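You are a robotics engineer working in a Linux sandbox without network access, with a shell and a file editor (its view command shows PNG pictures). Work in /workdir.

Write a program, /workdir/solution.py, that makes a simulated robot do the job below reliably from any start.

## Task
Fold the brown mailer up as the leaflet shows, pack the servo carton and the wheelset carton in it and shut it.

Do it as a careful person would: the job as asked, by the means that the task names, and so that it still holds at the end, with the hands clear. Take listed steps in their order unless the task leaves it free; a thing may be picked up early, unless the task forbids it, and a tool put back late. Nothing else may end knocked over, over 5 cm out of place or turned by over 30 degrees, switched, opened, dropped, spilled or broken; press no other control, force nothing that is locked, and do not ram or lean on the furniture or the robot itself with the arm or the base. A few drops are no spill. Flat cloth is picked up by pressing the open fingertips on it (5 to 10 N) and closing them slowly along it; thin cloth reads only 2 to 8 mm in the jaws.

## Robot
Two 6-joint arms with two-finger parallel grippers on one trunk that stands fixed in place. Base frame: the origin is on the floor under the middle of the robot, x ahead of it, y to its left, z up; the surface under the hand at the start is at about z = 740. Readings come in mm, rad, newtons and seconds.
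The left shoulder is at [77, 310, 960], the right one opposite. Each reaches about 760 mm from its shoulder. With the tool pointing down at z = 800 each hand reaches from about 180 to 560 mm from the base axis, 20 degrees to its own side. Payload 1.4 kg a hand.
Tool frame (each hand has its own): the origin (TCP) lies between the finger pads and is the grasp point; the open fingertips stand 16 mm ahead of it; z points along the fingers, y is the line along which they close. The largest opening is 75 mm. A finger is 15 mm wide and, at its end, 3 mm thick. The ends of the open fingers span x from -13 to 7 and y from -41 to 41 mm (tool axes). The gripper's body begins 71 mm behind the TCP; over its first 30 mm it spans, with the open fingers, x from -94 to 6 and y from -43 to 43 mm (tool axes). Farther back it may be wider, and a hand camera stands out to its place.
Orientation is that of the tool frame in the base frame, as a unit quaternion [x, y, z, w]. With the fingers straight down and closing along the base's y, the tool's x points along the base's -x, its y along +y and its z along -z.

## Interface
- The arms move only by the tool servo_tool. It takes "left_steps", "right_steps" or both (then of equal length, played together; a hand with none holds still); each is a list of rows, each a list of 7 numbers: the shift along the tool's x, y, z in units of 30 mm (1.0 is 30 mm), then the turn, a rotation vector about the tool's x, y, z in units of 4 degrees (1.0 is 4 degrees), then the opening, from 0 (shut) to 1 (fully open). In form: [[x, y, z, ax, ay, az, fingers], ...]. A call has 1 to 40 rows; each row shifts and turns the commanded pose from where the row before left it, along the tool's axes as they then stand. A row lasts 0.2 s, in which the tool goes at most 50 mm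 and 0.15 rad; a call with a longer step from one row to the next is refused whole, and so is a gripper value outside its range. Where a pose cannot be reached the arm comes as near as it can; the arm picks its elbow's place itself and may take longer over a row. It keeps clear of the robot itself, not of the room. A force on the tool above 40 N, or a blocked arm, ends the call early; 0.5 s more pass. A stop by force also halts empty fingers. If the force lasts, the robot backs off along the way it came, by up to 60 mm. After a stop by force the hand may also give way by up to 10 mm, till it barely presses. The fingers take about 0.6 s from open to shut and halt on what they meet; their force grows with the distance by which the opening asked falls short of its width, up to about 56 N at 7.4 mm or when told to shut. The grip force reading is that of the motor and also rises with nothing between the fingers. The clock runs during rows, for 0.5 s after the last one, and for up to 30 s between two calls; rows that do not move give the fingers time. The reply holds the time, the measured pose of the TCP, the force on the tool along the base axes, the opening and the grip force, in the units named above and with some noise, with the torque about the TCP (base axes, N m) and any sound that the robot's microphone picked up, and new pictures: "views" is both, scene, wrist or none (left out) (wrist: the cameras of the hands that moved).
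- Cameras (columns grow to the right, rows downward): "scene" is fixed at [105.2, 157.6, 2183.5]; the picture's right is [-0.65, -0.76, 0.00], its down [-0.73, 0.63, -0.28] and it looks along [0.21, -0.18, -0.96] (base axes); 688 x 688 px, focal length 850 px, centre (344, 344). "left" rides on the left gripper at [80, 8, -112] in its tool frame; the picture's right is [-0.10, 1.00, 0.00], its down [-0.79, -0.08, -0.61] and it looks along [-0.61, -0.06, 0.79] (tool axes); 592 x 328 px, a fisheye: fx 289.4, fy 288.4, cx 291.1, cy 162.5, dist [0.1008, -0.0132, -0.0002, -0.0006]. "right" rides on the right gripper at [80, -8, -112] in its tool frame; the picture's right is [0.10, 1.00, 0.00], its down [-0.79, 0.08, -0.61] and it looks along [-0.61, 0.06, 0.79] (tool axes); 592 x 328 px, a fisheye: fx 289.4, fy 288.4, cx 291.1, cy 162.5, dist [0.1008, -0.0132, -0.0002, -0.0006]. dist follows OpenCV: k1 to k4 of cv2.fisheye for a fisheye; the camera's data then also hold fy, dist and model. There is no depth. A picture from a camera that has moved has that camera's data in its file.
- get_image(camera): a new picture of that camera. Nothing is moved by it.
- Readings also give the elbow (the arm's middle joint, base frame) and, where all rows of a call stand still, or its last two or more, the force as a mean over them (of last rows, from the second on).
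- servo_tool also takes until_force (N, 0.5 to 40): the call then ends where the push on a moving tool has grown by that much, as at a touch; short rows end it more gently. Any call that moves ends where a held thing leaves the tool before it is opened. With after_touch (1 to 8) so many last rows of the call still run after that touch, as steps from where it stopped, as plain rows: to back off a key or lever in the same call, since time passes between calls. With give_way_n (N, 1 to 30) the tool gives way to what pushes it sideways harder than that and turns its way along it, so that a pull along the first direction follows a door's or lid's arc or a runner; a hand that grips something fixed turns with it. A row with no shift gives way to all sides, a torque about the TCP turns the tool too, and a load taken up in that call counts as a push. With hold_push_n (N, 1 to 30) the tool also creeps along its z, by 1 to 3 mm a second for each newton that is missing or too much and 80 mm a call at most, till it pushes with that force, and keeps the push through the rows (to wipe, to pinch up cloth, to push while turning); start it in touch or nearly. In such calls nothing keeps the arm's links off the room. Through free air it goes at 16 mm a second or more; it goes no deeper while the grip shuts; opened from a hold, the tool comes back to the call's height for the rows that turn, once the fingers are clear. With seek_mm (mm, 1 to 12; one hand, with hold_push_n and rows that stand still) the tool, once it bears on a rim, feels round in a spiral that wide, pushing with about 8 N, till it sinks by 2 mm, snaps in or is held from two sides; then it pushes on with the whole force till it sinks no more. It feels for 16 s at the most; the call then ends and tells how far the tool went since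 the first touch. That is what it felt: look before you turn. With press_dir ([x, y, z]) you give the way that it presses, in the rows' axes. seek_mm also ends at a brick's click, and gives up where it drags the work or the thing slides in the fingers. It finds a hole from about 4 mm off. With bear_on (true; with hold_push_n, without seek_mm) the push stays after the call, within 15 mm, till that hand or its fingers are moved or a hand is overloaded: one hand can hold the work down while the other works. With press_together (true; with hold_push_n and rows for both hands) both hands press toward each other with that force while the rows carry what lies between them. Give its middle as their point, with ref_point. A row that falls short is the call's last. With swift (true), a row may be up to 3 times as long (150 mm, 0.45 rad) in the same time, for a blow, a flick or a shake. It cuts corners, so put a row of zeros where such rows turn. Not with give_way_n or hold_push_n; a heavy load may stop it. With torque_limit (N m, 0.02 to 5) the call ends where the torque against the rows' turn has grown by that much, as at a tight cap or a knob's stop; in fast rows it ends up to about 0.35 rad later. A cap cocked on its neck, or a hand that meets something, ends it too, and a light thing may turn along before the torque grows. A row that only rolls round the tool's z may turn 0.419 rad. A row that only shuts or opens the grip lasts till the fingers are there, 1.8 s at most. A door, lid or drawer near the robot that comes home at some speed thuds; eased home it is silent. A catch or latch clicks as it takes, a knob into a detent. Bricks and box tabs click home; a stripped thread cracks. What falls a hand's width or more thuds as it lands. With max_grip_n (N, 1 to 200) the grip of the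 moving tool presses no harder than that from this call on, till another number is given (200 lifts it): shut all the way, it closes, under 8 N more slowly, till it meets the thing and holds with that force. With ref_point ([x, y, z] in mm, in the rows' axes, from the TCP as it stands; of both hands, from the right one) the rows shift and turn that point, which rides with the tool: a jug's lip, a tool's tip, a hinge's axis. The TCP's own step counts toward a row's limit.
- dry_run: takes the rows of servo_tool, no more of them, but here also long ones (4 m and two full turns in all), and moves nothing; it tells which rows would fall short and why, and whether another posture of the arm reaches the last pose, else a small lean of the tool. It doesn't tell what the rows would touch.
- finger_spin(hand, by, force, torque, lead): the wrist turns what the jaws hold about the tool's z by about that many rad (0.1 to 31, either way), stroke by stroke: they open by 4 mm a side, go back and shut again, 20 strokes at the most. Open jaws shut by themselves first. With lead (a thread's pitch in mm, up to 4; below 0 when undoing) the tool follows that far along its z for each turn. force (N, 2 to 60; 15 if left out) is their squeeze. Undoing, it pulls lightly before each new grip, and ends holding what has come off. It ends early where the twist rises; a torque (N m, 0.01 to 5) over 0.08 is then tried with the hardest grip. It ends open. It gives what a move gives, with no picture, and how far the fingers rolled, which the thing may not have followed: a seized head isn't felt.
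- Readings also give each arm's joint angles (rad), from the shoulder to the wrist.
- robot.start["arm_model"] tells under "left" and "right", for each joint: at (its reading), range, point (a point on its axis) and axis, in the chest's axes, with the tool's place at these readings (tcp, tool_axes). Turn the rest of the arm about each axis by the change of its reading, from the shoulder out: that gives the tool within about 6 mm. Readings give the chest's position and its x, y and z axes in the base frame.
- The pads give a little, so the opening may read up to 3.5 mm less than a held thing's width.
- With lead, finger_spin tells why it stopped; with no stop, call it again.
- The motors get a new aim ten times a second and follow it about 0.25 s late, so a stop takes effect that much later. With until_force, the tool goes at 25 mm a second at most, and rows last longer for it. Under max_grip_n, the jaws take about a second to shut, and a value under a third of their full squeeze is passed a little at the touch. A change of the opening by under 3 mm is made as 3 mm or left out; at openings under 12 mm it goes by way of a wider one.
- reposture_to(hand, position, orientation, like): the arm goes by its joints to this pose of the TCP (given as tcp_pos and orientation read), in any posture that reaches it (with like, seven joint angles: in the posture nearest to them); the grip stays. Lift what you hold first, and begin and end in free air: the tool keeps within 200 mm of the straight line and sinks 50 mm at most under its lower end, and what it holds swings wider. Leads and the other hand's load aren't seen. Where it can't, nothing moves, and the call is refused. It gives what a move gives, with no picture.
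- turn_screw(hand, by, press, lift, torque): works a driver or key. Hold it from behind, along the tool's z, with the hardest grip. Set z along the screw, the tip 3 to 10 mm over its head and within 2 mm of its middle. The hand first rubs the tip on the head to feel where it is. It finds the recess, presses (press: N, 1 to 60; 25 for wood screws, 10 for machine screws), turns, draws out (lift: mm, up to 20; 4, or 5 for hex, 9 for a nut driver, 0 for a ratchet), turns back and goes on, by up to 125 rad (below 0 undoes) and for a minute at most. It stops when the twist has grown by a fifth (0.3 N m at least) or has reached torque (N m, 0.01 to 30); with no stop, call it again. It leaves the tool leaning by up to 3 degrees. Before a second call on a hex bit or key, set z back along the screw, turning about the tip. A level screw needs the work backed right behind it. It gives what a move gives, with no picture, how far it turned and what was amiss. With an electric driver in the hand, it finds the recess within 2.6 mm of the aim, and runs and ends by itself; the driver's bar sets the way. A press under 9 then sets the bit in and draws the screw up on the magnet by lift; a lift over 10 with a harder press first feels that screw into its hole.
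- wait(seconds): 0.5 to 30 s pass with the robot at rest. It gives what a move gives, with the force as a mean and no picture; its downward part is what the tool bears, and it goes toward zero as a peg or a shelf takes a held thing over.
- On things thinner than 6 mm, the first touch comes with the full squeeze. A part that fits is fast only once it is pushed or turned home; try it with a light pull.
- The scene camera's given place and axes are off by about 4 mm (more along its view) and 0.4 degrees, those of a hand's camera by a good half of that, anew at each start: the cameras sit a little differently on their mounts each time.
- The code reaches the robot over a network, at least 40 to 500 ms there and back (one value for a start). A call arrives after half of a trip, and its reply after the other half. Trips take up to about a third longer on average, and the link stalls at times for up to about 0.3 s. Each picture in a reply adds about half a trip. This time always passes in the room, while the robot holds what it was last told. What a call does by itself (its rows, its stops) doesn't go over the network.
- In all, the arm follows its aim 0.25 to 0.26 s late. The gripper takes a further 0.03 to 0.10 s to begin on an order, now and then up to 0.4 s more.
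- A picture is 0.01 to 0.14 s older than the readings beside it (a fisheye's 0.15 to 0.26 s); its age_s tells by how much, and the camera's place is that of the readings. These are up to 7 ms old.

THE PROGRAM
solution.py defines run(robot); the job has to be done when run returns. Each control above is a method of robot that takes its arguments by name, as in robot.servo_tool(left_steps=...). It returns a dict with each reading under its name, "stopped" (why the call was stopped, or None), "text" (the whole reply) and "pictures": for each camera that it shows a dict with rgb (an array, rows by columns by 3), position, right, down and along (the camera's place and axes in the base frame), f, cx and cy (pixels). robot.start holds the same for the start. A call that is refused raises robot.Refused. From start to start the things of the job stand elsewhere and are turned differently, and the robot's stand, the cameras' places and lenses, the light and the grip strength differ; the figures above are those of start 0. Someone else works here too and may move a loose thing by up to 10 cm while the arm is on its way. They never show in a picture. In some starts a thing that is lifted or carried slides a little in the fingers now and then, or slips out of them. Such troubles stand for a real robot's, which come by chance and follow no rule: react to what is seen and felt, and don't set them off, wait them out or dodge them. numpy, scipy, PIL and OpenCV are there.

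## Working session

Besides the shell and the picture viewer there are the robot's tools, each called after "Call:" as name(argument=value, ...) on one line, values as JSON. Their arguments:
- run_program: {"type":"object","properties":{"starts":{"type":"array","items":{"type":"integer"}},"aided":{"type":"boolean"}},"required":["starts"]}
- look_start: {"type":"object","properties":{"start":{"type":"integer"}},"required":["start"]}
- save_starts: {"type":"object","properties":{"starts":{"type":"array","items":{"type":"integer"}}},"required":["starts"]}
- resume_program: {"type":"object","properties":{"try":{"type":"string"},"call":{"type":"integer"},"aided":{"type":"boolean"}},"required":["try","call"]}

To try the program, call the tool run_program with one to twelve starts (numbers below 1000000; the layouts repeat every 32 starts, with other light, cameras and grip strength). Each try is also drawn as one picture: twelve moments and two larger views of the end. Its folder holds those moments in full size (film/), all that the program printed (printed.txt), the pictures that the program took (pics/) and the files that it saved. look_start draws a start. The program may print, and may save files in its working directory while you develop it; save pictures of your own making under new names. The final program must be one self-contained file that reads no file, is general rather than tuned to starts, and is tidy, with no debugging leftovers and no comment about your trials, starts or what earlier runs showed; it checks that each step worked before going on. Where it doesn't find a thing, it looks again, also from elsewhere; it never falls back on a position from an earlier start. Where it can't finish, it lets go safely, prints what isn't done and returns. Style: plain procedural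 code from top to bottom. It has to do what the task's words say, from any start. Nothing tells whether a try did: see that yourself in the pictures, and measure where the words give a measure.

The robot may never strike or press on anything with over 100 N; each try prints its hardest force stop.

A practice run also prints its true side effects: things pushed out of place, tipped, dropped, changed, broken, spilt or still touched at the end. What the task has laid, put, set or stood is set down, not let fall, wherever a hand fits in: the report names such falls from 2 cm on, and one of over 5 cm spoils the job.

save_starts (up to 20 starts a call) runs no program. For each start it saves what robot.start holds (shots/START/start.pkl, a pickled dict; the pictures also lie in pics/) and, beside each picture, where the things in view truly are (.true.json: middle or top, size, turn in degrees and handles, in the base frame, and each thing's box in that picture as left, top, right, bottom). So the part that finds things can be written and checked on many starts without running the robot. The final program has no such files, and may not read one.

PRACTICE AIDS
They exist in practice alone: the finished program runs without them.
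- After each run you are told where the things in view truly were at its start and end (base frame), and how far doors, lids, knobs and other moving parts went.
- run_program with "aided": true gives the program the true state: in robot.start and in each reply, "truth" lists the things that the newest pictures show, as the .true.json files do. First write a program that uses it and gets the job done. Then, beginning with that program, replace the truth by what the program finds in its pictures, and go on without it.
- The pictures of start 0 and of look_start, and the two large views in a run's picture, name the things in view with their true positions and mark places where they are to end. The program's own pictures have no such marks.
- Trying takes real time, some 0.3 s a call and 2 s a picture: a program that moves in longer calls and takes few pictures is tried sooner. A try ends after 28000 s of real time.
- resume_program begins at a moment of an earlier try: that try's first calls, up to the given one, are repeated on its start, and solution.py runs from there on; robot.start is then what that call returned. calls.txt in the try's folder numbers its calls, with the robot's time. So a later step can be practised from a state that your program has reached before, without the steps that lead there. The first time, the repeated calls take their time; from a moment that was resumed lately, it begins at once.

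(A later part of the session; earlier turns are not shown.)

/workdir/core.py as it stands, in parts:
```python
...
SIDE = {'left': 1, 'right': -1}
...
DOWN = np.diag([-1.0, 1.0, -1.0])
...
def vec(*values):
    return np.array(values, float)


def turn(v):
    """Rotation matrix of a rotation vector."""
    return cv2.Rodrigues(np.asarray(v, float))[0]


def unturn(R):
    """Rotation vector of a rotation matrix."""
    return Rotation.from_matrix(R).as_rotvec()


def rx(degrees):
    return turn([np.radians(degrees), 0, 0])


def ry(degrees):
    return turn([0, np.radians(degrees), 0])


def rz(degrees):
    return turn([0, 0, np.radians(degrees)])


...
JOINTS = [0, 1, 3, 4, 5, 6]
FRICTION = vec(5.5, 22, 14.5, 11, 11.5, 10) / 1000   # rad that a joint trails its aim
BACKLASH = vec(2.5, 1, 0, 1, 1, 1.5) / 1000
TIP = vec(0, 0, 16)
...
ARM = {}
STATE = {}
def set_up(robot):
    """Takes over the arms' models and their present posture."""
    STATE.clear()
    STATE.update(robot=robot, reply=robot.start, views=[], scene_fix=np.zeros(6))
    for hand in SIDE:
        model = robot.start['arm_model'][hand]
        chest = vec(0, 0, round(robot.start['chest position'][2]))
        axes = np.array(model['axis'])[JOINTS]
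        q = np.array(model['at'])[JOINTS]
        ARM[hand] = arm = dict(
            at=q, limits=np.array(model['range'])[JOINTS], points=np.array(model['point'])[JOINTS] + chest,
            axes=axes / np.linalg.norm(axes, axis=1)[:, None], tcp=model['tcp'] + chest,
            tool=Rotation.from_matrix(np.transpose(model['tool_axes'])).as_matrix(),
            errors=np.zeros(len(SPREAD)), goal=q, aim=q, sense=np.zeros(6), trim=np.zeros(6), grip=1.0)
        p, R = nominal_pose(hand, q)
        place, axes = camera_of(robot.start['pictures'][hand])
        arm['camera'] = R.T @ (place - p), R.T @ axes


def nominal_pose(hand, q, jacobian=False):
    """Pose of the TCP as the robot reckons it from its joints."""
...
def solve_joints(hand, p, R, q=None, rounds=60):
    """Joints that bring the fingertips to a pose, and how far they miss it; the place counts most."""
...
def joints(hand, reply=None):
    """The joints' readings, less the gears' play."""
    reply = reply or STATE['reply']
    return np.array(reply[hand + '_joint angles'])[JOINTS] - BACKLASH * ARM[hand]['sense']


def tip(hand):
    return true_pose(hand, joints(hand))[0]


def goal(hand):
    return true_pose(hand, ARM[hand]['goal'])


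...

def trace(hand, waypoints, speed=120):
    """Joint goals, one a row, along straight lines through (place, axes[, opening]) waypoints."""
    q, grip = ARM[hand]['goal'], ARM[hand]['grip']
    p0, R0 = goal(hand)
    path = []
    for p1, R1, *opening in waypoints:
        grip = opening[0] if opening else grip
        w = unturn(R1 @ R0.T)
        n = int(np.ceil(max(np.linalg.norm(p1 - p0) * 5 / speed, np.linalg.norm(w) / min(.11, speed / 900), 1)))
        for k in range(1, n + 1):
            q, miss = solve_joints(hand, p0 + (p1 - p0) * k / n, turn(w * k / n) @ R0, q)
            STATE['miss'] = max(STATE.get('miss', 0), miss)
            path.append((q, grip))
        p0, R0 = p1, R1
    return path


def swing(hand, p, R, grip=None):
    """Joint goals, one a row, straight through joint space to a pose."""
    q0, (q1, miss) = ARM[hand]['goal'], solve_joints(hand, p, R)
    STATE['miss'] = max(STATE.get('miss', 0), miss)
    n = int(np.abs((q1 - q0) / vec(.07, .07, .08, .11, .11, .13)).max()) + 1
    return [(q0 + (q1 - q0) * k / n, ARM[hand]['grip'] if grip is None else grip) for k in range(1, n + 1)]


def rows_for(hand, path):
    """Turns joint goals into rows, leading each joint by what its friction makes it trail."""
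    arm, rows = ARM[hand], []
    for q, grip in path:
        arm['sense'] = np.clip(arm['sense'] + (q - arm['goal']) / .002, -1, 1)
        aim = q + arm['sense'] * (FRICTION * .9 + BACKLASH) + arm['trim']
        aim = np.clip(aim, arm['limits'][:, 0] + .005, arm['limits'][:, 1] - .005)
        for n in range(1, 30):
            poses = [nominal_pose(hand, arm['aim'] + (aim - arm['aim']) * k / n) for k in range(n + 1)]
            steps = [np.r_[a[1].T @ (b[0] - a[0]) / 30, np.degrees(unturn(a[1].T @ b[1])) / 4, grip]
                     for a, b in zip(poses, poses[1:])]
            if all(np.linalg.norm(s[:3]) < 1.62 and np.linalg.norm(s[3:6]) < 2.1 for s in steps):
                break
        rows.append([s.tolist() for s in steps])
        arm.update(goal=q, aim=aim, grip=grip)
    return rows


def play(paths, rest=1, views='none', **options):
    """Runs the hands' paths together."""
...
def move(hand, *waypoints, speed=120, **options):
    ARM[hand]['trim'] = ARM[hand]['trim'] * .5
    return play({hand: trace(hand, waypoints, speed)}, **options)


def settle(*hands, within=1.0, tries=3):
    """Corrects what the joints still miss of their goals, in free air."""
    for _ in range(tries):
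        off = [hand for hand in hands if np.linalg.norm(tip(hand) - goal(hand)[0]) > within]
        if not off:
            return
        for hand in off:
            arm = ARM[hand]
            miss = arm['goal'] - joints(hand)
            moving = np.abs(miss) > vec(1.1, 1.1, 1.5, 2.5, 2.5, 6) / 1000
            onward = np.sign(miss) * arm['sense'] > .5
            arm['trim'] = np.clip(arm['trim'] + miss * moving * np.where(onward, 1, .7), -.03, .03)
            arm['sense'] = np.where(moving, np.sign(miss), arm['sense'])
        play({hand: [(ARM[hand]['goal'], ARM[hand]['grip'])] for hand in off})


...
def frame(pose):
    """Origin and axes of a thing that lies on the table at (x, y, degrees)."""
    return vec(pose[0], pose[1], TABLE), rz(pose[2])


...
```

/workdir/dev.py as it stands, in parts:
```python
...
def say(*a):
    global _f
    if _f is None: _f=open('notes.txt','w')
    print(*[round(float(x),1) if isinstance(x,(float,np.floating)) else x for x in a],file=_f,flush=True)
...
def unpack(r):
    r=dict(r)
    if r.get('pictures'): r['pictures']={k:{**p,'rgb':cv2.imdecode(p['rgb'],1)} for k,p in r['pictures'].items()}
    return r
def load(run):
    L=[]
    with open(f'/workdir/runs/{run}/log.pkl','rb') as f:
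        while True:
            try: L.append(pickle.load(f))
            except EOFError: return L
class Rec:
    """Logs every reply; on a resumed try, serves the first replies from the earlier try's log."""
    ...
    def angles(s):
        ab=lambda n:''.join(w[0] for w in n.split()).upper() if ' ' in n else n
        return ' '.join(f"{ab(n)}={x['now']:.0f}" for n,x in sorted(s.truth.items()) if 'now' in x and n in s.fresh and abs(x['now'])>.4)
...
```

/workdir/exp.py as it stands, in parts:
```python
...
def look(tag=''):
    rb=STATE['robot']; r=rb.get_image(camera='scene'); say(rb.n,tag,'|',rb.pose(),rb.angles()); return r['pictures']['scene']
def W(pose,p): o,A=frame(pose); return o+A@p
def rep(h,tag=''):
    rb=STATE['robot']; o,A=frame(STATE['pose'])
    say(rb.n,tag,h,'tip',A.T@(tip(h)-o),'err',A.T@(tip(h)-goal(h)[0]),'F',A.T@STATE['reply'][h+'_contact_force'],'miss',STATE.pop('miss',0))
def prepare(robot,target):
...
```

Call:
resume_program(try="005_start10", call=20, aided=true)

```text
start 10: the program ran to its end; ended at 170 s after 51 calls; force stops 0; side effects: swap box is still touched; picture: runs/006_start10/film.png
truly, at the start (base frame, mm): brown mailer middle [396.0, -86.0, 741.0], turned -64.0 degrees; servo carton middle [446.0, 223.0, 750.0], turned -5.0 degrees; brown mailer inside top [399.0, -84.0, 743.0], turned -64.0 degrees; wheelset carton middle [441.0, -359.0, 749.0], turned 142.0 degrees; brown mailer left wall top middle [327.0, 55.0, 741.0], turned to 0.0 degrees (shut 90.0, open 0.0); brown mailer left inner wall middle [311.0, 87.0, 741.0], turned to 0.0 degrees (shut 90.0, open 0.0); brown mailer left front ear middle [271.0, -25.0, 741.0], turned to -0.0 degrees (shut 90.0, open 0.0); brown mailer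 left outer wall middle [342.0, 23.0, 741.0], turned to -0.0 degrees (shut 90.0, open 0.0); brown mailer right front ear middle [367.0, -221.0, 741.0], turned to -0.0 degrees (shut 90.0, open 0.0); brown mailer left back ear middle [424.0, 49.0, 741.0], turned to 0.0 degrees (shut 90.0, open 0.0); brown mailer front wall middle [318.0, -124.0, 741.0], turned to 0.0 degrees (shut 90.0, open 0.0); brown mailer right outer wall middle [449.0, -195.0, 741.0], turned to -0.0 degrees (shut 90.0, open 0.0); brown mailer right wall top middle [464.0, -227.0, 741.0], turned to 0.0 degrees (shut 90.0, open 0.0); brown mailer right inner wall middle [480.0, -258.0, 741.0], turned to 0.0 degrees (shut 90.0, open 0.0); brown mailer back wall middle [473.0, -48.0, 741.0], turned to -0.0 degrees (shut 90.0, open 0.0); brown mailer left lid wing middle [505.0, 80.0, 741.0], turned to 0.0 degrees (shut 90.0, open 0.0)
truly, at the end (base frame, mm): brown mailer middle [396.0, -34.0, 741.0], turned -68.0 degrees; servo carton middle [446.0, 223.0, 750.0], turned -5.0 degrees; brown mailer inside top [399.0, -32.0, 743.0], turned -68.0 degrees; wheelset carton middle [441.0, -359.0, 749.0], turned 142.0 degrees; brown mailer right inner wall middle [467.0, -212.0, 742.0], turned to 0.8 degrees (shut 90.0, open 0.0); brown mailer back wall middle [476.0, -1.0, 741.0], turned to 0.0 degrees (shut 90.0, open 0.0); brown mailer front wall middle [316.0, -66.0, 742.0], turned to 0.0 degrees (shut 90.0, open 0.0); brown mailer left outer wall middle [351.0, 79.0, 741.0], turned to 0.0 degrees (shut 90.0, open 0.0); brown mailer right wall top middle [454.0, -179.0, 742.0], turned to 0.6 degrees (shut 90.0, open 0.0); brown mailer left back ear middle [434.0, 99.0, 742.0], turned to 0.0 degrees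 (shut 90.0, open 0.0); brown mailer left front ear middle [276.0, 36.0, 742.0], turned to 0.0 degrees (shut 90.0, open 0.0); brown mailer right outer wall middle [441.0, -146.0, 742.0], turned to 0.0 degrees (shut 90.0, open 0.0); brown mailer left wall top middle [337.0, 112.0, 742.0], turned to -0.0 degrees (shut 90.0, open 0.0); brown mailer right back ear middle [515.0, -103.0, 742.0], turned to 0.0 degrees (shut 90.0, open 0.0); brown mailer right front ear middle [357.0, -166.0, 742.0], turned to 0.0 degrees (shut 90.0, open 0.0); brown mailer left inner wall middle [324.0, 145.0, 741.0], turned to 0.0 degrees (shut 90.0, open 0.0)
truly, parts that move: brown mailer left wall top turns from 90 (shut) to 0 (open) degrees: 0 at the start, 0 to 0 on the way, -0 at the end; brown mailer left inner wall turns from 90 (shut) to 0 (open) degrees: 0 at the start, 0 to 0 on the way, 0 at the end; brown mailer left front ear turns from 90 (shut) to 0 (open) degrees: -0 at the start, -0 to -0 on the way, 0 at the end; brown mailer left outer wall turns from 90 (shut) to 0 (open) degrees: -0 at the start, -0 to -0 on the way, 0 at the end; brown mailer right front ear turns from 90 (shut) to 0 (open) degrees: -0 at the start, -0 to -0 on the way, 0 at the end; brown mailer left back ear turns from 90 (shut) to 0 (open) degrees: 0 at the start, 0 to 0 on the way, 0 at the end; brown mailer front wall turns from 90 (shut) to 0 (open) degrees: 0 at the start, 0 to 0 on the way, 0 at the end; brown mailer right outer wall turns from 90 (shut) to 0 (open) degrees: -0 at the start, -0 to 5.6 on the way, 0 at the end
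```

```bash
cd /workdir; r=$(ls -t runs | head -1); echo $r; tail -n +15 runs/$r/notes.txt | cut -c1-220; head -3 runs/$r/calls.txt; tail -1 runs/$r/calls.txt
```

```text
006_start10
cal [395.1 -33.3 -68. ] [0.3, 3.7, 3.3, 5.5, 2.7, 3.3, 5.9, 3.0, 5.5, 2.9, 4.0]
[-7.9  0.3 13.2 -1.8  2.  80.4  0.   0.3  0.4  5.4 -1.   1.  -0.9 -1.7  1.1  2.5 -0. ]
[-11.8  -7.5  31.3 -24.3 -33.8 -33.1   0.6  -0.6   0.8  -4.   -1.2   0.8   1.5  -2.5   4.2   0.4  -0.6]
23 hold left tip [-20.7  -2.9   1.3] err [-0.7 -2.9 21.3] F [-5.1 -1.8 14.9] miss 0.0
25 60 (234, 12) [231.2  -3.6  12. ] [-4.8 -7.9  1.6]  14.8
26 60 (232, -4) [231.4  -2.2  -1.2] [-5.5 -8.6  2.5]  11.0
27 60 (222, -3) [222.2  -2.5  -2.3] [ 3.9  5.3 -1.9]  9.8
28 60 (212, -3) [220.   -3.5  -1.9] [ 7.5  6.1 -0.2]  8.6
29 60 (202, -3) [218.5  -1.6  -1.8] [11.3  6.8  0.3]  7.4
30 60 (208, 1) [216.9  -4.5  -2.2] [ 8.7  8.5 -0.7]  8.2
31 60 (212, 5) [216.5  -6.6   1.8] [ 5.3  6.  -3.9]  8.8
32 60 (212, 10) [215.5  -8.3   3.7] [ 3.   3.9 -2.4]  9.0
33 60 (210, 20) [208.4  -7.7  16.7] [ 5.8  8.  -2.6]  9.2
34 60 (250, 30) [248.5  -4.2  26.7] [ 3.2  2.9 -2.7]  14.5
35 60 (250, 60) [249.9  -4.2  54.4] [ 5.5  7.3 -2.1]  16.0
37 40 (234, 12) [234.   -1.3   8.3] [-4.3 -8.7  2.1]  3.1
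38 40 (232, -4) [234.3  -0.5  -0.9] [4.1 5.  4.2]  0.0
39 40 (222, -3) [232.   -0.2  -1.4] [ 7.9  8.4 -0.1]  0.0
40 40 (212, -3) [221.9   0.5  -1.9] [7.2 9.1 0.8]  0.0
41 40 (202, -3) [220.5   1.1  -2. ] [9.1 7.4 1.2]  0.0
42 40 (208, 1) [219.3   0.9  -1. ] [-3.  -8.8  0.7]  0.0
43 40 (212, 5) [218.3  -2.1   3.7] [-5.5 -9.6  1.8]  0.0
44 40 (212, 10) [218.1  -0.6   5.5] [ 2.2  3.  -1.6]  0.0
45 40 (210, 20) [212.   -3.8  13.6] [ 4.1  8.  -2. ]  0.0
46 40 (250, 30) [253.3   0.8  35.8] [-3.  -4.7 -0.9]  2.2
47 40 (250, 60) [251.6  -4.5  55.3] [ 4.7  8.7 -0.6]  4.2
49 20 (234, 12) [237.1  -0.5  10.1] [1.2 0.2 1.5]  0.0
50 20 (232, -4) [234.2   0.6  -2.3] [2.  0.1 4.9]  0.0
51 20 (222, -3) [233.    0.8  -2.9] [5.2 8.  0.3]  0.0
52 20 (212, -3) [224.    0.4  -4.1] [5.7 7.  1. ]  0.0
53 20 (202, -3) [221.2   0.8  -4.1] [7.2 7.5 0.2]  0.0
54 20 (208, 1) [220.1   0.7  -1.8] [ 1.5 -1.6 -2.9] ROW=1 0.0
55 20 (212, 5) [220.8   1.    2. ] [ 1.1 -1.5 -3.6] ROW=2 RWT=1 0.0
56 20 (212, 10) [220.9   0.8   2.8] [ 0.3 -0.9 -3.6] RIW=0 ROW=2 RWT=1 0.0
57 20 (210, 20) [221.2   0.8  12.5] [ 1.9 -0.8 -3.4] RIW=2 ROW=4 RWT=2 0.0
58 20 (250, 30) [255.7   0.8  31.5] [-2.9 -7.4  0.5]  0.0
59 20 (250, 60) [254.7  -3.2  55.7] [-0.3 -1.2 -3. ] RIW=1 RWT=1 0.0
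61 5 (234, 12) [236.   -1.5  11.2] [1.2 0.4 1.1]  0.0
62 5 (232, -4) [234.2  -0.7  -3.6] [0.8 0.7 3.7]  0.0
63 5 (222, -3) [233.5  -0.5  -4.2] [ 4.2  6.9 -0.2]  0.0
64 5 (212, -3) [226.   -0.   -4.8] [ 3.6  6.3 -0.6] RIW=1 RWT=1 0.0
65 5 (202, -3) [221.8  -0.1  -4.2] [ 5.6  8.  -0.8] RIW=1 RWT=1 0.0
66 5 (208, 1) [220.7  -0.7  -3.4] [ 0.6 -2.5 -1.7] RIW=1 RWT=1 0.0
67 5 (212, 5) [222.4  -0.8  -0.7] [-0.  -0.6 -2.2] RIW=1 ROW=1 RWT=1 0.0
68 5 (212, 10) [222.1  -1.    4.9] [ 2.   0.9 -3.5] RIW=1 ROW=3 RWT=1 0.0
69 5 (210, 20) [220.9  -0.9  14.1] [ 2.2 -0.5 -3.1] RIW=3 ROW=6 RWT=3 0.0
70 5 (250, 30) [256.6  -3.6  31. ] [-2.2 -9.1  0.9]  0.0
71 5 (250, 60) [256.5  -3.6  56.7] [ 0.8 -0.4 -2.4] RIW=1 RWT=1 0.0
1 4.5 s servo_tool
2 4.7 s get_image
3 8.7 s servo_tool
71 170.0 s servo_tool
```

```bash
cd /workdir; cat > solution.py <<'E'
import sys; sys.path.insert(0,'/workdir')
from exp import *
def run(robot):
    robot=Rec(robot,'005_start10',20)
    pose=prepare(robot,vec(380,0,-90))
    o,A=frame(pose)
    h='left'; R=rz(-70)@ry(-30)@DOWN
    play({h:swing(h,W(pose,vec(-75,35,60)),R,0)}); move(h,(W(pose,vec(-75,35,15)),R)); move(h,(W(pose,vec(-75,35,-20)),R),speed=40); rep(h,'hold')
    h='right'
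    X=55
    def ori(tilt): return A@rz(180)@rx(-tilt)@DOWN   # camera to the right
    def go(*w,**k):
        r=move(h,*[(W(pose,vec(X,y,z))+ori(t)@vec(0,-38,0),ori(t)) for y,z,t in w],**k); R=goal(h)[1]
        say(robot.n,w[-1],A.T@(tip(h)-R@vec(0,-38,0)-o),A.T@r[h+'_contact_force'],robot.angles() if 'views' in k else '',STATE.pop('miss'))
    say(A.T@ori(20))
    play({h:swing(h,W(pose,vec(X,-130,60))+ori(20)@vec(0,-38,0),ori(20),1)})
    go((-128,12,20)); go((-126,-5,20),speed=40); go((-100,-4,20),speed=30,views='wrist')
    for w in ((-104,5,20),(-104,12,20),(-103,20,30),(-100,22,45),(-90,22,55),(-80,22,55)): go(w,speed=30,views='both')
    def at(a,r=45,t=45): return (round(-54-r*np.cos(np.radians(a))-2*np.sin(np.radians(a))),round(r*np.sin(np.radians(a))+1.5-2*np.cos(np.radians(a))),t)
    prev=30
    for a in (60,90,120,150):
        go(*[at(b,t=55 if b<70 else 40) for b in range(prev,a+1,10)],speed=60,views='both')
        go(*[at(b,t=55 if b<70 else 40) for b in range(a,prev-1,-10)],(-105,12,55),speed=60,views='both')
        robot.wait(seconds=10); look('10 s')
    robot.wait(seconds=30); look('30 s')
    robot.wait(seconds=30); look('30 s')
E
```

```text
(no output)
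```

Call:
resume_program(try="005_start10", call=20, aided=true)

```text
start 10: the program ran to its end; ended at 251 s after 33 calls; force stops 0; side effects: swap box is still touched; swap box front is still touched; picture: runs/007_start10/film.png
truly, at the start (base frame, mm): brown mailer middle [396.0, -86.0, 741.0], turned -64.0 degrees; servo carton middle [446.0, 223.0, 750.0], turned -5.0 degrees; brown mailer inside top [399.0, -84.0, 743.0], turned -64.0 degrees; wheelset carton middle [441.0, -359.0, 749.0], turned 142.0 degrees; brown mailer left wall top middle [327.0, 55.0, 741.0], turned to 0.0 degrees (shut 90.0, open 0.0); brown mailer left inner wall middle [311.0, 87.0, 741.0], turned to 0.0 degrees (shut 90.0, open 0.0); brown mailer left front ear middle [271.0, -25.0, 741.0], turned to -0.0 degrees (shut 90.0, open 0.0); brown mailer left outer wall middle [342.0, 23.0, 741.0], turned to -0.0 degrees (shut 90.0, open 0.0); brown mailer right front ear middle [367.0, -221.0, 741.0], turned to -0.0 degrees (shut 90.0, open 0.0); brown mailer left back ear middle [424.0, 49.0, 741.0], turned to 0.0 degrees (shut 90.0, open 0.0); brown mailer front wall middle [318.0, -124.0, 741.0], turned to 0.0 degrees (shut 90.0, open 0.0); brown mailer right outer wall middle [449.0, -195.0, 741.0], turned to -0.0 degrees (shut 90.0, open 0.0); brown mailer right wall top middle [464.0, -227.0, 741.0], turned to 0.0 degrees (shut 90.0, open 0.0); brown mailer right inner wall middle [480.0, -258.0, 741.0], turned to 0.0 degrees (shut 90.0, open 0.0); brown mailer back wall middle [473.0, -48.0, 741.0], turned to -0.0 degrees (shut 90.0, open 0.0); brown mailer left lid wing middle [505.0, 80.0, 741.0], turned to 0.0 degrees (shut 90.0, open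 0.0)
truly, at the end (base frame, mm): brown mailer middle [404.0, -44.0, 741.0], turned -69.0 degrees; servo carton middle [446.0, 223.0, 750.0], turned -5.0 degrees; brown mailer inside top [407.0, -43.0, 743.0], turned -69.0 degrees; wheelset carton middle [441.0, -359.0, 749.0], turned 142.0 degrees; brown mailer left outer wall middle [360.0, 69.0, 741.0], turned to 0.0 degrees (shut 90.0, open 0.0); brown mailer left back ear middle [444.0, 88.0, 742.0], turned to 0.0 degrees (shut 90.0, open 0.0); brown mailer front wall middle [323.0, -75.0, 742.0], turned to -0.0 degrees (shut 90.0, open 0.0); brown mailer right front ear middle [364.0, -176.0, 742.0], turned to 0.0 degrees (shut 90.0, open 0.0); brown mailer left wall top middle [347.0, 102.0, 742.0], turned to -0.0 degrees (shut 90.0, open 0.0); brown mailer back wall middle [485.0, -13.0, 741.0], turned to 0.0 degrees (shut 90.0, open 0.0); brown mailer left inner wall middle [334.0, 135.0, 742.0], turned to 0.0 degrees (shut 90.0, open 0.0); brown mailer left front ear middle [285.0, 26.0, 742.0], turned to 0.0 degrees (shut 90.0, open 0.0); brown mailer right outer wall middle [448.0, -157.0, 742.0], turned to -0.0 degrees (shut 90.0, open 0.0); brown mailer left lid wing middle [527.0, 112.0, 742.0], turned to 0.0 degrees (shut 90.0, open 0.0); brown mailer right wall top middle [461.0, -190.0, 742.0], turned to -0.0 degrees (shut 90.0, open 0.0); brown mailer lid middle [564.0, 18.0, 742.0], turned to -0.0 degrees (shut 90.0, open 0.0)
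truly, parts that move: brown mailer left wall top turns from 90 (shut) to 0 (open) degrees: 0 at the start, 0 to 0 on the way, -0 at the end; brown mailer left inner wall turns from 90 (shut) to 0 (open) degrees: 0 at the start, 0 to 0 on the way, 0 at the end; brown mailer left front ear turns from 90 (shut) to 0 (open) degrees: -0 at the start, -0 to -0 on the way, 0 at the end; brown mailer left outer wall turns from 90 (shut) to 0 (open) degrees: -0 at the start, -0 to -0 on the way, 0 at the end; brown mailer right front ear turns from 90 (shut) to 0 (open) degrees: -0 at the start, -0 to -0 on the way, 0 at the end; brown mailer left back ear turns from 90 (shut) to 0 (open) degrees: 0 at the start, 0 to 0 on the way, 0 at the end; brown mailer front wall turns from 90 (shut) to 0 (open) degrees: 0 at the start, 0 to 0 on the way, -0 at the end; brown mailer right outer wall turns from 90 (shut) to 0 (open) degrees: -0 at the start, -0 to -0 on the way, -0 at the end
```

```bash
cd /workdir; r=$(ls -t runs | head -1); echo $r; tail -n +18 runs/$r/notes.txt | cut -c1-220
```

```text
007_start10
23 hold left tip [-71.5  35.3   1. ] err [ 3.5  0.3 21. ] F [-4.4 -2.4 14.2] miss 0.0
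[[ 1.  -0.   0. ]
 [-0.  -0.9  0.3]
 [ 0.  -0.3 -0.9]]
25 (-128, 12, 20) [  57.1 -131.5    7.3] [0.1 0.5 2.5]  0.0
26 (-126, -5, 20) [  57.8 -130.4   -1.5] [-2.  -4.9 10.5]  0.0
27 (-100, -4, 20) [  58.3 -128.7   -5.8] [ -1.7 -11.2  15.4]  0.0
28 (-104, 5, 20) [  53.1 -113.7    1.4] [-1.2  3.3 -1.9]  0.0
29 (-104, 12, 20) [  51.2 -106.2   10.7] [-0.5  0.3 -3.1]  0.0
30 (-103, 20, 30) [  57.  -105.7   16.6] [-0.8  3.8 -2.3]  0.0
31 (-100, 22, 45) [  58.1 -104.6   18.5] [0.5 0.4 2.8]  0.0
32 (-90, 22, 55) [ 58.2 -93.6  17.5] [-0.7  1.   3.3]  0.0
33 (-80, 22, 55) [ 55.3 -78.8  21.8] [ 0.1 -2.4  3.3]  0.0
34 (-78, 39, 55) [ 53.3 -77.4  40.6] [-0.6 -1.6 -5.2]  0.0
35 (-105, 12, 55) [  59.4 -110.3    7.9] [0.5 1.4 2.9]  0.0
37 10 s | [402. -41. -68.] 
38 (-56, 46, 40) [ 56.9 -57.6  44.1] [ 1.  -4.   2.1]  0.0
39 (-105, 12, 55) [  57.2 -109.1    7.7] [-0.3  1.7  4.3]  0.0
41 10 s | [402. -42. -68.] 
42 (-33, 41, 40) [ 55.2 -33.3  40.1] [ 0.4 -4.9  1.7]  0.0
43 (-105, 12, 55) [  59.  -110.2    7.3] [0.4 1.8 4.7]  0.0
45 10 s | [403. -42. -68.] 
46 (-16, 26, 40) [ 58.3 -20.5  22.7] [ 0.6 -4.4  1.8]  0.0
47 (-105, 12, 55) [  60.2 -110.4    5.9] [1.2 1.6 4.2]  0.0
49 10 s | [403. -43. -68.] 
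51 30 s | [404. -43. -68.] 
53 30 s | [404. -44. -69.] 
```

```bash
cd /workdir; cat > stiff.py <<'E'
import dev,sys
from core import *
class Rb: pass
X={0:[],1:[],2:[]};Y=[];TQ=[];X6=[]
for run in ('005_start10','006_start10','007_start10'):
    L=dev.load(run); rb=Rb(); rb.start=dev.unpack(L[0][2]); set_up(rb)
    cmd={h:nominal_pose(h,ARM[h]['at']) for h in SIDE}; qc={h:ARM[h]['at'] for h in SIDE}
    for n,(name,kw,r) in enumerate(L):
        if name!='servo_tool': continue
        for h in SIDE:
            p,R=cmd[h]
            for row in kw.get(h+'_steps',[]): p=p+R@np.array(row[:3])*30; R=R@turn(np.radians(np.array(row[3:6])*4))
            cmd[h]=p,R; q=np.array(r[h+'_joint angles'])[JOINTS]
            qc[h]=solve_joints(h,p+R@TIP,R,q)[0]; e=qc[h]-q
            t,_,A,P=nominal_pose(h,q,True); Jv=np.cross(A,t-P).T/1000; J=np.vstack([Jv,A.T])
            X[0].append(-np.linalg.pinv(Jv.T)*e); X[1].append(-(np.linalg.pinv(J.T)*e)[:3]); X[2].append(-np.c_[np.linalg.pinv(Jv[:,:3].T),np.zeros((3,3))]*e)
            X6.append(-(np.linalg.pinv(J.T)*e)[3:]);TQ.append(r[h+'_torque'])
            Y.append(r[h+'_contact_force'])
            if run[2]=='7' and n in(23,26,27,28,37,47): print(n,h,e*1000,r[h+'_contact_force'],r[h+'_torque'])
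Y=np.concatenate(Y)
for k,x in X.items():
    x=np.vstack(x); b=np.linalg.lstsq(x,Y,rcond=None)[0]; print(k,b,np.std(Y-x@b),np.std(Y))
x=np.vstack(X6);Y=np.concatenate(TQ);b=np.linalg.lstsq(x,Y,rcond=None)[0]; print(b,np.std(Y-x@b),np.std(Y))
E
python3 stiff.py
```

```text
23 left [  3.9  77.3  19.6 -62.9  -0.2  -0.2] [-3.9, 3.2, 14.2] [0.08, 0.03, -0.01]
23 right [ -1.  -20.3  14.8   7.1  -6.6  -4.2] [3.8, -1.4, 0.7] [-0.03, -0.02, -0.06]
26 left [  5.9  73.3  19.6 -48.9   5.8  -2.2] [-5.2, 4.8, 17.3] [0.11, 0.13, -0.02]
26 right [ -3.7  41.4   5.8 -36.3   1.2  -5.5] [-5.3, 0.0, 10.5] [-0.09, 0.42, -0.08]
27 left [  5.9  73.3  19.6 -46.9   5.8  -2.2] [-5.4, 6.0, 18.4] [0.1, 0.1, -0.01]
27 right [ -18.7   43.5  -21.4 -110.6    5.5  -25.9] [-11.0, -2.6, 15.4] [-0.04, 0.62, -0.09]
28 left [  5.9  73.3  19.6 -46.9   6.8  -2.2] [-4.5, 5.9, 19.6] [0.06, 0.03, -0.04]
28 right [ -1.  -16.2   1.8  -8.1  15.8  -0.4] [2.6, 2.3, -1.9] [0.02, 0.07, 0.0]
47 left [  7.9  70.3  19.6 -34.9  13.8  -3.2] [-4.4, 5.2, 17.0] [0.07, 0.13, -0.03]
47 right [12.   4.1  1.8 -6.5 14.9  7.7] [1.9, -0.5, 4.2] [-0.05, 0.05, 0.04]
0 [ 84.9  58.6 120.9  43.8 -11.2 -23.1] 2.2451179994331545 5.6262915416786425
1 [44.1 40.  -8.6 26.4 11.2 11.9] 3.219667261505327 5.6262915416786425
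2 [69.1 54.6 10.8  0.   0.   0. ] 2.7983355106734975 5.6262915416786425
[-0.   0.3 -0.4  1.1  2.6  2.8] 0.07607929334994494 0.08760575559102393
```

```bash
cd /workdir; cat > stiff.py <<'E'
import dev,sys
from core import *
class Rb: pass
E=[];T=[];FF=[]
for run in ('005_start10','006_start10','007_start10'):
    L=dev.load(run); rb=Rb(); rb.start=dev.unpack(L[0][2]); set_up(rb)
    cmd={h:nominal_pose(h,ARM[h]['at']) for h in SIDE}; qc={h:ARM[h]['at'] for h in SIDE}
    for n,(name,kw,r) in enumerate(L):
        if name!='servo_tool': continue
        for h in SIDE:
            if h+'_steps' not in kw: continue
            p,R=cmd[h]
            for row in kw.get(h+'_steps',[]): p=p+R@np.array(row[:3])*30; R=R@turn(np.radians(np.array(row[3:6])*4))
            cmd[h]=p,R; q=np.array(r[h+'_joint angles'])[JOINTS]
            qc[h]=solve_joints(h,p+R@TIP,R,q)[0]; e=qc[h]-q
            t,R_,A,P=nominal_pose(h,q,True); Jv=np.cross(A,t+R_@TIP-P).T/1000
            F=np.array(r[h+'_contact_force']);tau=-Jv.T@F
            E.append(e);T.append(tau);FF.append(np.linalg.norm(F))
            if FF[-1]>11: print(run[:3],n,h[0],(e*1000).round(),(tau*100).round(),F)
E=np.array(E);T=np.array(T);FF=np.array(FF)
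for j in range(6):
    m=FF>0; print(j,(E[m,j]@T[m,j])/(E[m,j]@E[m,j]),np.corrcoef(E[m,j],T[m,j])[0,1])
E
python3 stiff.py
```

```text
005 4 r [ -1.  71.  24. -75.  -6.  -1.] [ -46.  463.  160. -105.    8.   -5.] [-2.2 -0.1 12.7]
005 5 r [  26.   64.    5. -104.  -31.   47.] [ 160.  210. -183. -351.  -62.   36.] [ -6.6 -10.1  10.9]
005 13 l [  4.  34. -39.  20.  16.  -9.] [ 202. -145. -283. -262.  -23.   -7.] [-5.4 10.8 -0.2]
005 38 l [  3.  63.  26. -71.  -9.  -5.] [ 54. 528. 210. -33.  -3.  -6.] [-1.5  3.1 13.5]
006 4 r [ -1.  71.  24. -75.  -6.  -1.] [ -46.  463.  160. -105.    8.   -5.] [-2.2 -0.1 12.7]
006 5 r [  26.   64.    5. -104.  -31.   47.] [ 160.  210. -183. -351.  -62.   36.] [ -6.6 -10.1  10.9]
006 13 l [  4.  34. -39.  20.  16.  -9.] [ 202. -145. -283. -262.  -23.   -7.] [-5.4 10.8 -0.2]
006 23 l [  0.  70.  20. -72.  -9.  -3.] [ 15. 541. 158. -84.  14. -15.] [-3.6  4.  14.9]
006 29 r [ 39. -15.  27.   7. -28.  19.] [409. 222. 279. 193. -34.  27.] [10.5 -7.9  0.3]
006 30 r [ 13. -21.  16.   9. -15.  14.] [289. 191. 279. 212.  -1.  24.] [11.1 -4.9 -0.7]
006 39 r [ 23. -23.  32. -21. -21.  12.] [260. 208. 295. 232. -39.  27.] [10.8 -4.2 -0.1]
006 40 r [ 20. -22.  31. -18. -27.  14.] [235. 248. 323. 229. -21.  22.] [11.1 -3.3  0.8]
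006 41 r [ 34. -23.  43. -22. -41.  20.] [327. 247. 311. 209. -62.  28.] [10.3 -5.7  1.2]
006 43 r [  3.  26. -22.  16.  -9.  -5.] [-160. -141. -285. -254.   14.  -23.] [-11.    1.5   1.8]
007 4 r [ -1.  71.  24. -75.  -6.  -1.] [ -46.  463.  160. -105.    8.   -5.] [-2.2 -0.1 12.7]
007 5 r [  26.   64.    5. -104.  -31.   47.] [ 160.  210. -183. -351.  -62.   36.] [ -6.6 -10.1  10.9]
007 13 l [  4.  34. -39.  20.  16.  -9.] [ 202. -145. -283. -262.  -23.   -7.] [-5.4 10.8 -0.2]
007 23 l [  4.  77.  20. -63.  -0.  -0.] [  9. 477. 148.  -8.  38. -10.] [-3.9  3.2 14.2]
007 26 r [ -4.  41.   6. -36.   1.  -5.] [-96. 240.  45. -27. -12.  -5.] [-5.3  0.  10.5]
007 27 r [ -19.   43.  -21. -111.    6.  -26.] [-128.  264. -139. -180.   -9.  -30.] [-11.   -2.6  15.4]
0 78.17556190666541 0.7176343031847178
1 16.80065776743762 0.33860255231795566
2 63.48820261276725 0.6961054272300471
3 6.522423962204622 0.1512033614850628
4 7.192778295989281 0.3148594986766986
5 5.589520484981723 0.44676993095756135
```

```bash
cd /workdir; python3 - <<'E'
s=open('core.py').read()
a=s.index('def trace(');b=s.index('def settle(')
new='''def trace(hand, waypoints, speed=120):
    """Goals, one a row, along straight lines through (place, axes[, opening[, push]]) waypoints."""
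    arm, path = ARM[hand], []
    q, grip0, push0 = arm['goal'], arm['grip'], arm['push']
    p0, R0 = goal(hand)
    for p1, R1, *more in waypoints:
        grip1 = more[0] if more else grip0
        push1 = np.array(more[1], float) if more[1:] else np.zeros(3)
        w = unturn(R1 @ R0.T)
        way = max(np.linalg.norm(p1 - p0), 5 * np.linalg.norm(push1 - push0), 15 * abs(grip1 - grip0))
        n = int(np.ceil(max(way * 5 / speed, np.linalg.norm(w) / min(.11, speed / 700), 1)))
        for k in np.arange(1, n + 1) / n:
            q, miss = solve_joints(hand, p0 + (p1 - p0) * k, turn(w * k) @ R0, q)
            STATE['miss'] = max(STATE.get('miss', 0), miss)
            path.append((q, grip0 + (grip1 - grip0) * k, push0 + (push1 - push0) * k))
        p0, R0, grip0, push0 = p1, R1, grip1, push1
    return path


def swing(hand, p, R, grip=None):
    """Goals, one a row, straight through joint space to a pose."""
    q0, (q1, miss) = ARM[hand]['goal'], solve_joints(hand, p, R)
    STATE['miss'] = max(STATE.get('miss', 0), miss)
    n = int(np.abs((q1 - q0) / vec(.07, .07, .08, .11, .11, .13)).max()) + 1
    return [(q0 + (q1 - q0) * k / n, ARM[hand]['grip'] if grip is None else grip, np.zeros(3)) for k in range(1, n + 1)]


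def stay(hand):
    return [(ARM[hand]['goal'], ARM[hand]['grip'], ARM[hand]['push'])]


def rows_for(hand, path):
    """Turns goals into rows, leading each joint by what its friction and the push make it trail."""
    arm, rows = ARM[hand], []
    for q, grip, push in path:
        arm['sense'] = np.clip(arm['sense'] + (q - arm['goal']) / .002, -1, 1)
        p, R, axes, points = nominal_pose(hand, q, True)
        bend = np.cross(axes, p + R @ TIP - points) @ push / 1000 / STIFFNESS
        aim = q + arm['sense'] * (FRICTION * .9 + BACKLASH) + arm['trim'] + bend
        aim = np.clip(aim, arm['limits'][:, 0] + .005, arm['limits'][:, 1] - .005)
        for n in range(1, 30):
            poses = [nominal_pose(hand, arm['aim'] + (aim - arm['aim']) * k / n) for k in range(n + 1)]
            steps = [np.r_[a[1].T @ (b[0] - a[0]) / 30, np.degrees(unturn(a[1].T @ b[1])) / 4, np.clip(grip, 0, 1)]
                     for a, b in zip(poses, poses[1:])]
            if all(np.linalg.norm(s[:3]) < 1.62 and np.linalg.norm(s[3:6]) < 2.1 for s in steps):
                break
        rows.append([s.tolist() for s in steps])
        arm.update(goal=q, aim=aim, grip=grip, push=push)
    return rows


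def play(paths, rest=1, views='none', **options):
    """Runs the hands' paths together."""
    count = max(len(path) for path in paths.values())
    groups = {hand: rows_for(hand, path + (count - len(path)) * path[-1:]) for hand, path in paths.items()}
    rows = {hand: [] for hand in paths}
    for k in range(count):
        longest = max(len(group[k]) for group in groups.values())
        for hand, group in groups.items():
            rows[hand] += group[k] + [[0.0] * 6 + group[k][0][6:]] * (longest - len(group[k]))
    for hand in rows:
        rows[hand] += [[0.0] * 6 + rows[hand][-1][6:]] * rest
    total = len(rows[hand])
    for k in range(0, total, 40):
        steps = {hand + '_steps': r[k:k + 40] for hand, r in rows.items()}
        reply = STATE['reply'] = STATE['robot'].servo_tool(views=views if k + 40 >= total else 'none', **steps, **options)
        if reply['stopped']:
            for hand in paths:
                q = np.array(reply[hand + '_joint angles'])[JOINTS]
                ARM[hand].update(goal=q, aim=q, sense=np.zeros(6), trim=np.zeros(6), push=np.zeros(3))
            break
    return reply


def move(hand, *waypoints, speed=120, **options):
    return play({hand: trace(hand, waypoints, speed)}, **options)


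def press(hand, newtons):
    """Bears straight down with a hand that has just touched."""
    ARM[hand].update(goal=joints(hand), sense=np.zeros(6), trim=np.zeros(6))
    return move(hand, (*goal(hand), ARM[hand]['grip'], (0, 0, -newtons)), rest=0)


'''
s=s[:a]+new+s[b:]
s=s.replace("play({hand: [(ARM[hand]['goal'], ARM[hand]['grip'])] for hand in off})","play({hand: stay(hand) for hand in off})")
s=s.replace("trim=np.zeros(6), grip=1.0)","trim=np.zeros(6), grip=1.0,\n            push=np.zeros(3))")
s=s.replace("BACKLASH = vec(","STIFFNESS = vec(80, 80, 80, 10, 10, 10)             # N m / rad\nBACKLASH = vec(")
s=s.replace("        arm['sense'] = np.clip(arm['sense'] + (q - arm['goal']) / .002, -1, 1)\n","        arm['sense'] = np.clip(arm['sense'] + (q - arm['goal']) / .002, -1, 1)\n        arm['trim'] = arm['trim'] * np.exp(-np.abs(q - arm['goal']) / .1)\n")
open('core.py','w').write(s)
E
cat > solution.py <<'E'
import sys; sys.path.insert(0,'/workdir')
from exp import *
def run(robot):
    robot=Rec(robot,'005_start10',20)
    pose=prepare(robot,vec(380,0,-90))
    o,A=frame(pose)
    h='left'; R=rz(-70)@ry(-30)@DOWN
    play({h:swing(h,W(pose,vec(-75,35,60)),R,0)}); move(h,(W(pose,vec(-75,35,15)),R)); move(h,(W(pose,vec(-75,35,-3)),R),speed=40); rep(h,'hold')
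    press(h,12); rep(h,'hold')
    h='right'
    X=55
    def ori(tilt): return A@rz(180)@rx(-tilt)@DOWN   # camera to the right
    def tell(w,r,k):
        R=goal(h)[1]
        say(robot.n,w,A.T@(tip(h)-R@vec(0,-r[h+'_width']/2,0)-o),A.T@r[h+'_contact_force'],robot.angles() if 'views' in k else '',robot.pose(),STATE.pop('miss',0))
    def go(*w,**k):
        r=move(h,*[(W(pose,vec(X,y,z))+ori(t)@vec(0,-37.5*g,0),ori(t),g,A@vec(0,*f)) for y,z,t,g,f in w],**k); tell(w[-1],r,k)
    play({h:swing(h,W(pose,vec(X,-130,60))+ori(10)@vec(0,-38,0),ori(10),1)})
    N=(0,0)
    go((-126,8,10,1,N)); settle(h); go((-126,-6,10,1,N),speed=40)
    for g in (.8,.6,.45):
        r=move(h,(*goal(h),g),views='wrist',rest=2); tell(g,r,{'views':1})
    p=A.T@(tip(h)-goal(h)[1]@vec(0,-r[h+'_width']/2,0)-o)
    def edge(a,r=65): return (round(-54-r*np.cos(np.radians(a)),1),round(r*np.sin(np.radians(a))-2,1))
    for a in (6,14,24,35,45):
        go((*edge(a),10+a/2,.45,tuple(np.round([3*np.cos(np.radians(a)),-3*np.sin(np.radians(a))+.5],1))),speed=40,views='both')
    go((-130,45,30,.45,N),(-130,8,55,1,N),views='both')
    def at(a,r=45,t=45): return (round(-54-r*np.cos(np.radians(a))-2*np.sin(np.radians(a))),round(r*np.sin(np.radians(a))+1.5-2*np.cos(np.radians(a))),t,1,N)
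    prev=30
    go((-100,8,55,1,N))
    for a in (60,90,120,150):
        go(*[at(b,t=55 if b<70 else 40) for b in range(prev,a+1,10)],speed=60,views='both')
        go(*[at(b,t=55 if b<70 else 40) for b in range(a,prev-1,-10)],(-105,12,55,1,N),speed=60,views='both')
        robot.wait(seconds=10); look('10 s')
    robot.wait(seconds=30); look('30 s')
E
```

```text
(no output)
```

Call:
resume_program(try="005_start10", call=20, aided=true)

```text
start 10: the program ran to its end; ended at 225 s after 38 calls; force stops 5, the hardest at 60 N; side effects: swap box front is still touched; picture: runs/008_start10/film.png
truly, at the start (base frame, mm): brown mailer middle [396.0, -86.0, 741.0], turned -64.0 degrees; servo carton middle [446.0, 223.0, 750.0], turned -5.0 degrees; brown mailer inside top [399.0, -84.0, 743.0], turned -64.0 degrees; wheelset carton middle [441.0, -359.0, 749.0], turned 142.0 degrees; brown mailer left wall top middle [327.0, 55.0, 741.0], turned to 0.0 degrees (shut 90.0, open 0.0); brown mailer left inner wall middle [311.0, 87.0, 741.0], turned to 0.0 degrees (shut 90.0, open 0.0); brown mailer left front ear middle [271.0, -25.0, 741.0], turned to -0.0 degrees (shut 90.0, open 0.0); brown mailer left outer wall middle [342.0, 23.0, 741.0], turned to -0.0 degrees (shut 90.0, open 0.0); brown mailer right front ear middle [367.0, -221.0, 741.0], turned to -0.0 degrees (shut 90.0, open 0.0); brown mailer left back ear middle [424.0, 49.0, 741.0], turned to 0.0 degrees (shut 90.0, open 0.0); brown mailer front wall middle [318.0, -124.0, 741.0], turned to 0.0 degrees (shut 90.0, open 0.0); brown mailer right outer wall middle [449.0, -195.0, 741.0], turned to -0.0 degrees (shut 90.0, open 0.0); brown mailer right wall top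 middle [464.0, -227.0, 741.0], turned to 0.0 degrees (shut 90.0, open 0.0); brown mailer right inner wall middle [480.0, -258.0, 741.0], turned to 0.0 degrees (shut 90.0, open 0.0); brown mailer back wall middle [473.0, -48.0, 741.0], turned to -0.0 degrees (shut 90.0, open 0.0); brown mailer left lid wing middle [505.0, 80.0, 741.0], turned to 0.0 degrees (shut 90.0, open 0.0)
truly, at the end (base frame, mm): brown mailer middle [398.0, -34.0, 742.0], turned -67.0 degrees; servo carton middle [446.0, 223.0, 750.0], turned -5.0 degrees; brown mailer inside top [402.0, -32.0, 743.0], turned -67.0 degrees; wheelset carton middle [441.0, -359.0, 749.0], turned 142.0 degrees; brown mailer left outer wall middle [351.0, 77.0, 742.0], turned to 0.0 degrees (shut 90.0, open 0.0); brown mailer left back ear middle [434.0, 100.0, 742.0], turned to 0.0 degrees (shut 90.0, open 0.0); brown mailer right front ear middle [363.0, -168.0, 742.0], turned to 0.0 degrees (shut 90.0, open 0.0); brown mailer front wall middle [319.0, -68.0, 742.0], turned to -0.0 degrees (shut 90.0, open 0.0); brown mailer left wall top middle [336.0, 110.0, 742.0], turned to -0.0 degrees (shut 90.0, open 0.0); brown mailer back wall middle [478.0, 0.0, 741.0], turned to 0.0 degrees (shut 90.0, open 0.0); brown mailer left inner wall middle [322.0, 142.0, 742.0], turned to -0.0 degrees (shut 90.0, open 0.0); brown mailer left front ear middle [277.0, 32.0, 742.0], turned to 0.0 degrees (shut 90.0, open 0.0); brown mailer right outer wall middle [446.0, -145.0, 742.0], turned to 0.0 degrees (shut 90.0, open 0.0); brown mailer left lid wing middle [516.0, 127.0, 742.0], turned to 0.0 degrees (shut 90.0, open 0.0); brown mailer right wall top middle [461.0, -178.0, 742.0], turned to -0.0 degrees (shut 90.0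, open 0.0); brown mailer lid middle [556.0, 34.0, 741.0], turned to 0.0 degrees (shut 90.0, open 0.0)
truly, parts that move: brown mailer left wall top turns from 90 (shut) to 0 (open) degrees: 0 at the start, 0 to 0 on the way, -0 at the end; brown mailer left inner wall turns from 90 (shut) to 0 (open) degrees: 0 at the start, 0 to 0 on the way, -0 at the end; brown mailer left front ear turns from 90 (shut) to 0 (open) degrees: -0 at the start, -0 to -0 on the way, 0 at the end; brown mailer left outer wall turns from 90 (shut) to 0 (open) degrees: -0 at the start, -0 to -0 on the way, 0 at the end; brown mailer right front ear turns from 90 (shut) to 0 (open) degrees: -0 at the start, -0 to -0 on the way, 0 at the end; brown mailer left back ear turns from 90 (shut) to 0 (open) degrees: 0 at the start, 0 to 0 on the way, 0 at the end; brown mailer front wall turns from 90 (shut) to 0 (open) degrees: 0 at the start, 0 to 1.1 on the way, -0 at the end; brown mailer right outer wall turns from 90 (shut) to 0 (open) degrees: -0 at the start, -0 to -0 on the way, 0 at the end
```

```bash
cd /workdir; r=$(ls -t runs | head -1); echo $r; sed -n '/^cal/,$p' runs/$r/notes.txt | tail -n +4 | cut -c1-220 | sed 's/np.float64//g'
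```

```text
008_start10
23 hold left tip [-76.2  33.7   2.5] err [-1.2 -1.3  5.5] F [-2.4 -1.  10.6] miss 0.0
24 hold left tip [-77.8  33.    1.2] err [-1.6 -0.6 -1.2] F [-1.4 -1.1 10.8] miss 0
26 (-126, 8, 10, 1, (0, 0)) [  58.4 -129.9    9. ] [-1.1 -0.6  2.9]  [396. -34. -68.] 0.0
30 (-126, -6, 10, 1, (0, 0)) [  54.2 -126.9   -1.8] [-1.8 -1.3 11.8]  [396. -34. -68.] 0.0
31 0.8 [  55.1 -124.4   -2.4] [-1.8 -1.9  9.7]  [396. -34. -68.] 0
32 0.6 [  54.7 -121.6   -2.7] [-1.3 -1.   9.8]  [396. -34. -68.] 0
33 0.5 [  55.7 -121.    -2.9] [-0.7 -3.5  9.6]  [397. -34. -68.] 0
34 ((-118.6), (4.8), 13.0, 0.45, ((3.0), (0.2))) [  51.1 -100.2   10.9] [-0.7  2.5 -2.2] FW=1 [399. -34. -67.] 0.0
35 ((-117.1), (13.7), 17.0, 0.45, ((2.9), (-0.2))) [ 50.6 -98.1  20.9] [-1.   4.  -1.9] FW=1 [399. -34. -67.] 0.0
36 ((-113.4), (24.4), 22.0, 0.45, ((2.7), (-0.7))) [ 51.2 -97.9  30.7] [-1.3  3.4 -2.7] FW=1 [399. -34. -67.] 0.0
37 ((-107.2), (35.3), 27.5, 0.45, ((2.5), (-1.2))) [ 51.2 -97.5  39.3] [-0.7  4.3 -1.3] FW=1 [399. -34. -67.] 0.0
38 ((-100.0), (44.0), 32.5, 0.45, ((2.1), (-1.6))) [ 54.  -96.5  43.5] [-1.2  4.9 -1.8] FW=1 [399. -34. -67.] 0.0
!! stopped 39 stopped in row 7 (right hand): the force on the tool passed its limit at 49 N (the readings are from after the stop); the commanded pose is now the measured one
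   >> 39 ["right hand out of reach, approached as far as the arm can: row 6 (row 6: the arm would meet the robot's body; short by 5.0 mm and 0.087 rad)", 'stops so far: 1, the hardest at 49 N', 'stopped in row 7 (right h
39 (-130, 8, 55, 1, (0, 0)) [  67.7 -163.1    1.6] [-0.2  0.6 -3.2] FW=1 [399. -34. -67.] 0.0
!! stopped 40 stopped in row 3 (right hand): the force on the tool passed its limit at 50 N (the readings are from after the stop); the commanded pose is now the measured one
   >> 40 ['stops so far: 2, the hardest at 50 N', 'stopped in row 3 (right hand): the force on the tool passed its limit at 50 N (the readings are from after the stop); the commanded pose is now the measured one']
40 (-100, 8, 55, 1, (0, 0)) [  68.1 -163.4    1.3] [-0.8 -5.3  2.8]  [399. -34. -67.] 0.0
!! stopped 41 stopped in row 4 (right hand): the force on the tool passed its limit at 54 N (the readings are from after the stop); the commanded pose is now the measured one
   >> 41 ['stops so far: 3, the hardest at 54 N', 'stopped in row 4 (right hand): the force on the tool passed its limit at 54 N (the readings are from after the stop); the commanded pose is now the measured one']
41 (-78, 39, 55, 1, (0, 0)) [  68.2 -162.7    1.8] [-2.1 -4.5  3.2] FW=1 [399. -34. -67.] 0.0
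!! stopped 42 stopped in row 6 (right hand): the force on the tool passed its limit at 54 N (the readings are from after the stop); the commanded pose is now the measured one
   >> 42 ['stops so far: 4, the hardest at 54 N', 'stopped in row 6 (right hand): the force on the tool passed its limit at 54 N (the readings are from after the stop); the commanded pose is now the measured one']
42 (-105, 12, 55, 1, (0, 0)) [  68.  -162.5    1.6] [-2.1 -4.3  7.2] FW=1 [399. -34. -67.] 0.0
   >> 43 ['stops so far: 4, the hardest at 54 N']
44 10 s | [399. -34. -67.] FW=1
!! stopped 45 stopped in row 4 (right hand): the force on the tool passed its limit at 60 N (the readings are from after the stop); the commanded pose is now the measured one
   >> 45 ['stops so far: 5, the hardest at 60 N', 'stopped in row 4 (right hand): the force on the tool passed its limit at 60 N (the readings are from after the stop); the commanded pose is now the measured one']
45 (-56, 46, 40, 1, (0, 0)) [  68.1 -162.8    2. ] [-1.1 -5.3  1.8] FW=1 [399. -34. -67.] 0.0
   >> 46 ['stops so far: 5, the hardest at 60 N']
46 (-105, 12, 55, 1, (0, 0)) [  59.7 -108.6    6.4] [0.3 1.  3.8]  [398. -34. -67.] 0.0
   >> 47 ['stops so far: 5, the hardest at 60 N']
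48 10 s | [398. -34. -67.] 
   >> 49 ['stops so far: 5, the hardest at 60 N']
49 (-33, 41, 40, 1, (0, 0)) [ 57.9 -32.5  37.1] [ 0.9 -4.6  1.6]  [398. -34. -67.] 0.0
   >> 50 ['stops so far: 5, the hardest at 60 N']
50 (-105, 12, 55, 1, (0, 0)) [  60.5 -107.7    6.4] [0.8 1.5 3. ]  [398. -34. -67.] 0.0
   >> 51 ['stops so far: 5, the hardest at 60 N']
52 10 s | [398. -34. -67.] 
   >> 53 ['stops so far: 5, the hardest at 60 N']
53 (-16, 26, 40, 1, (0, 0)) [ 58.  -18.3  20.6] [ 0.3 -4.2  2.4]  [398. -34. -67.] 0.0
   >> 54 ['stops so far: 5, the hardest at 60 N']
54 (-105, 12, 55, 1, (0, 0)) [  60.7 -107.4    6. ] [0.7 1.8 3.2]  [398. -34. -67.] 0.0
   >> 55 ['stops so far: 5, the hardest at 60 N']
56 10 s | [398. -34. -67.] 
   >> 57 ['stops so far: 5, the hardest at 60 N']
58 30 s | [398. -34. -67.] 
```

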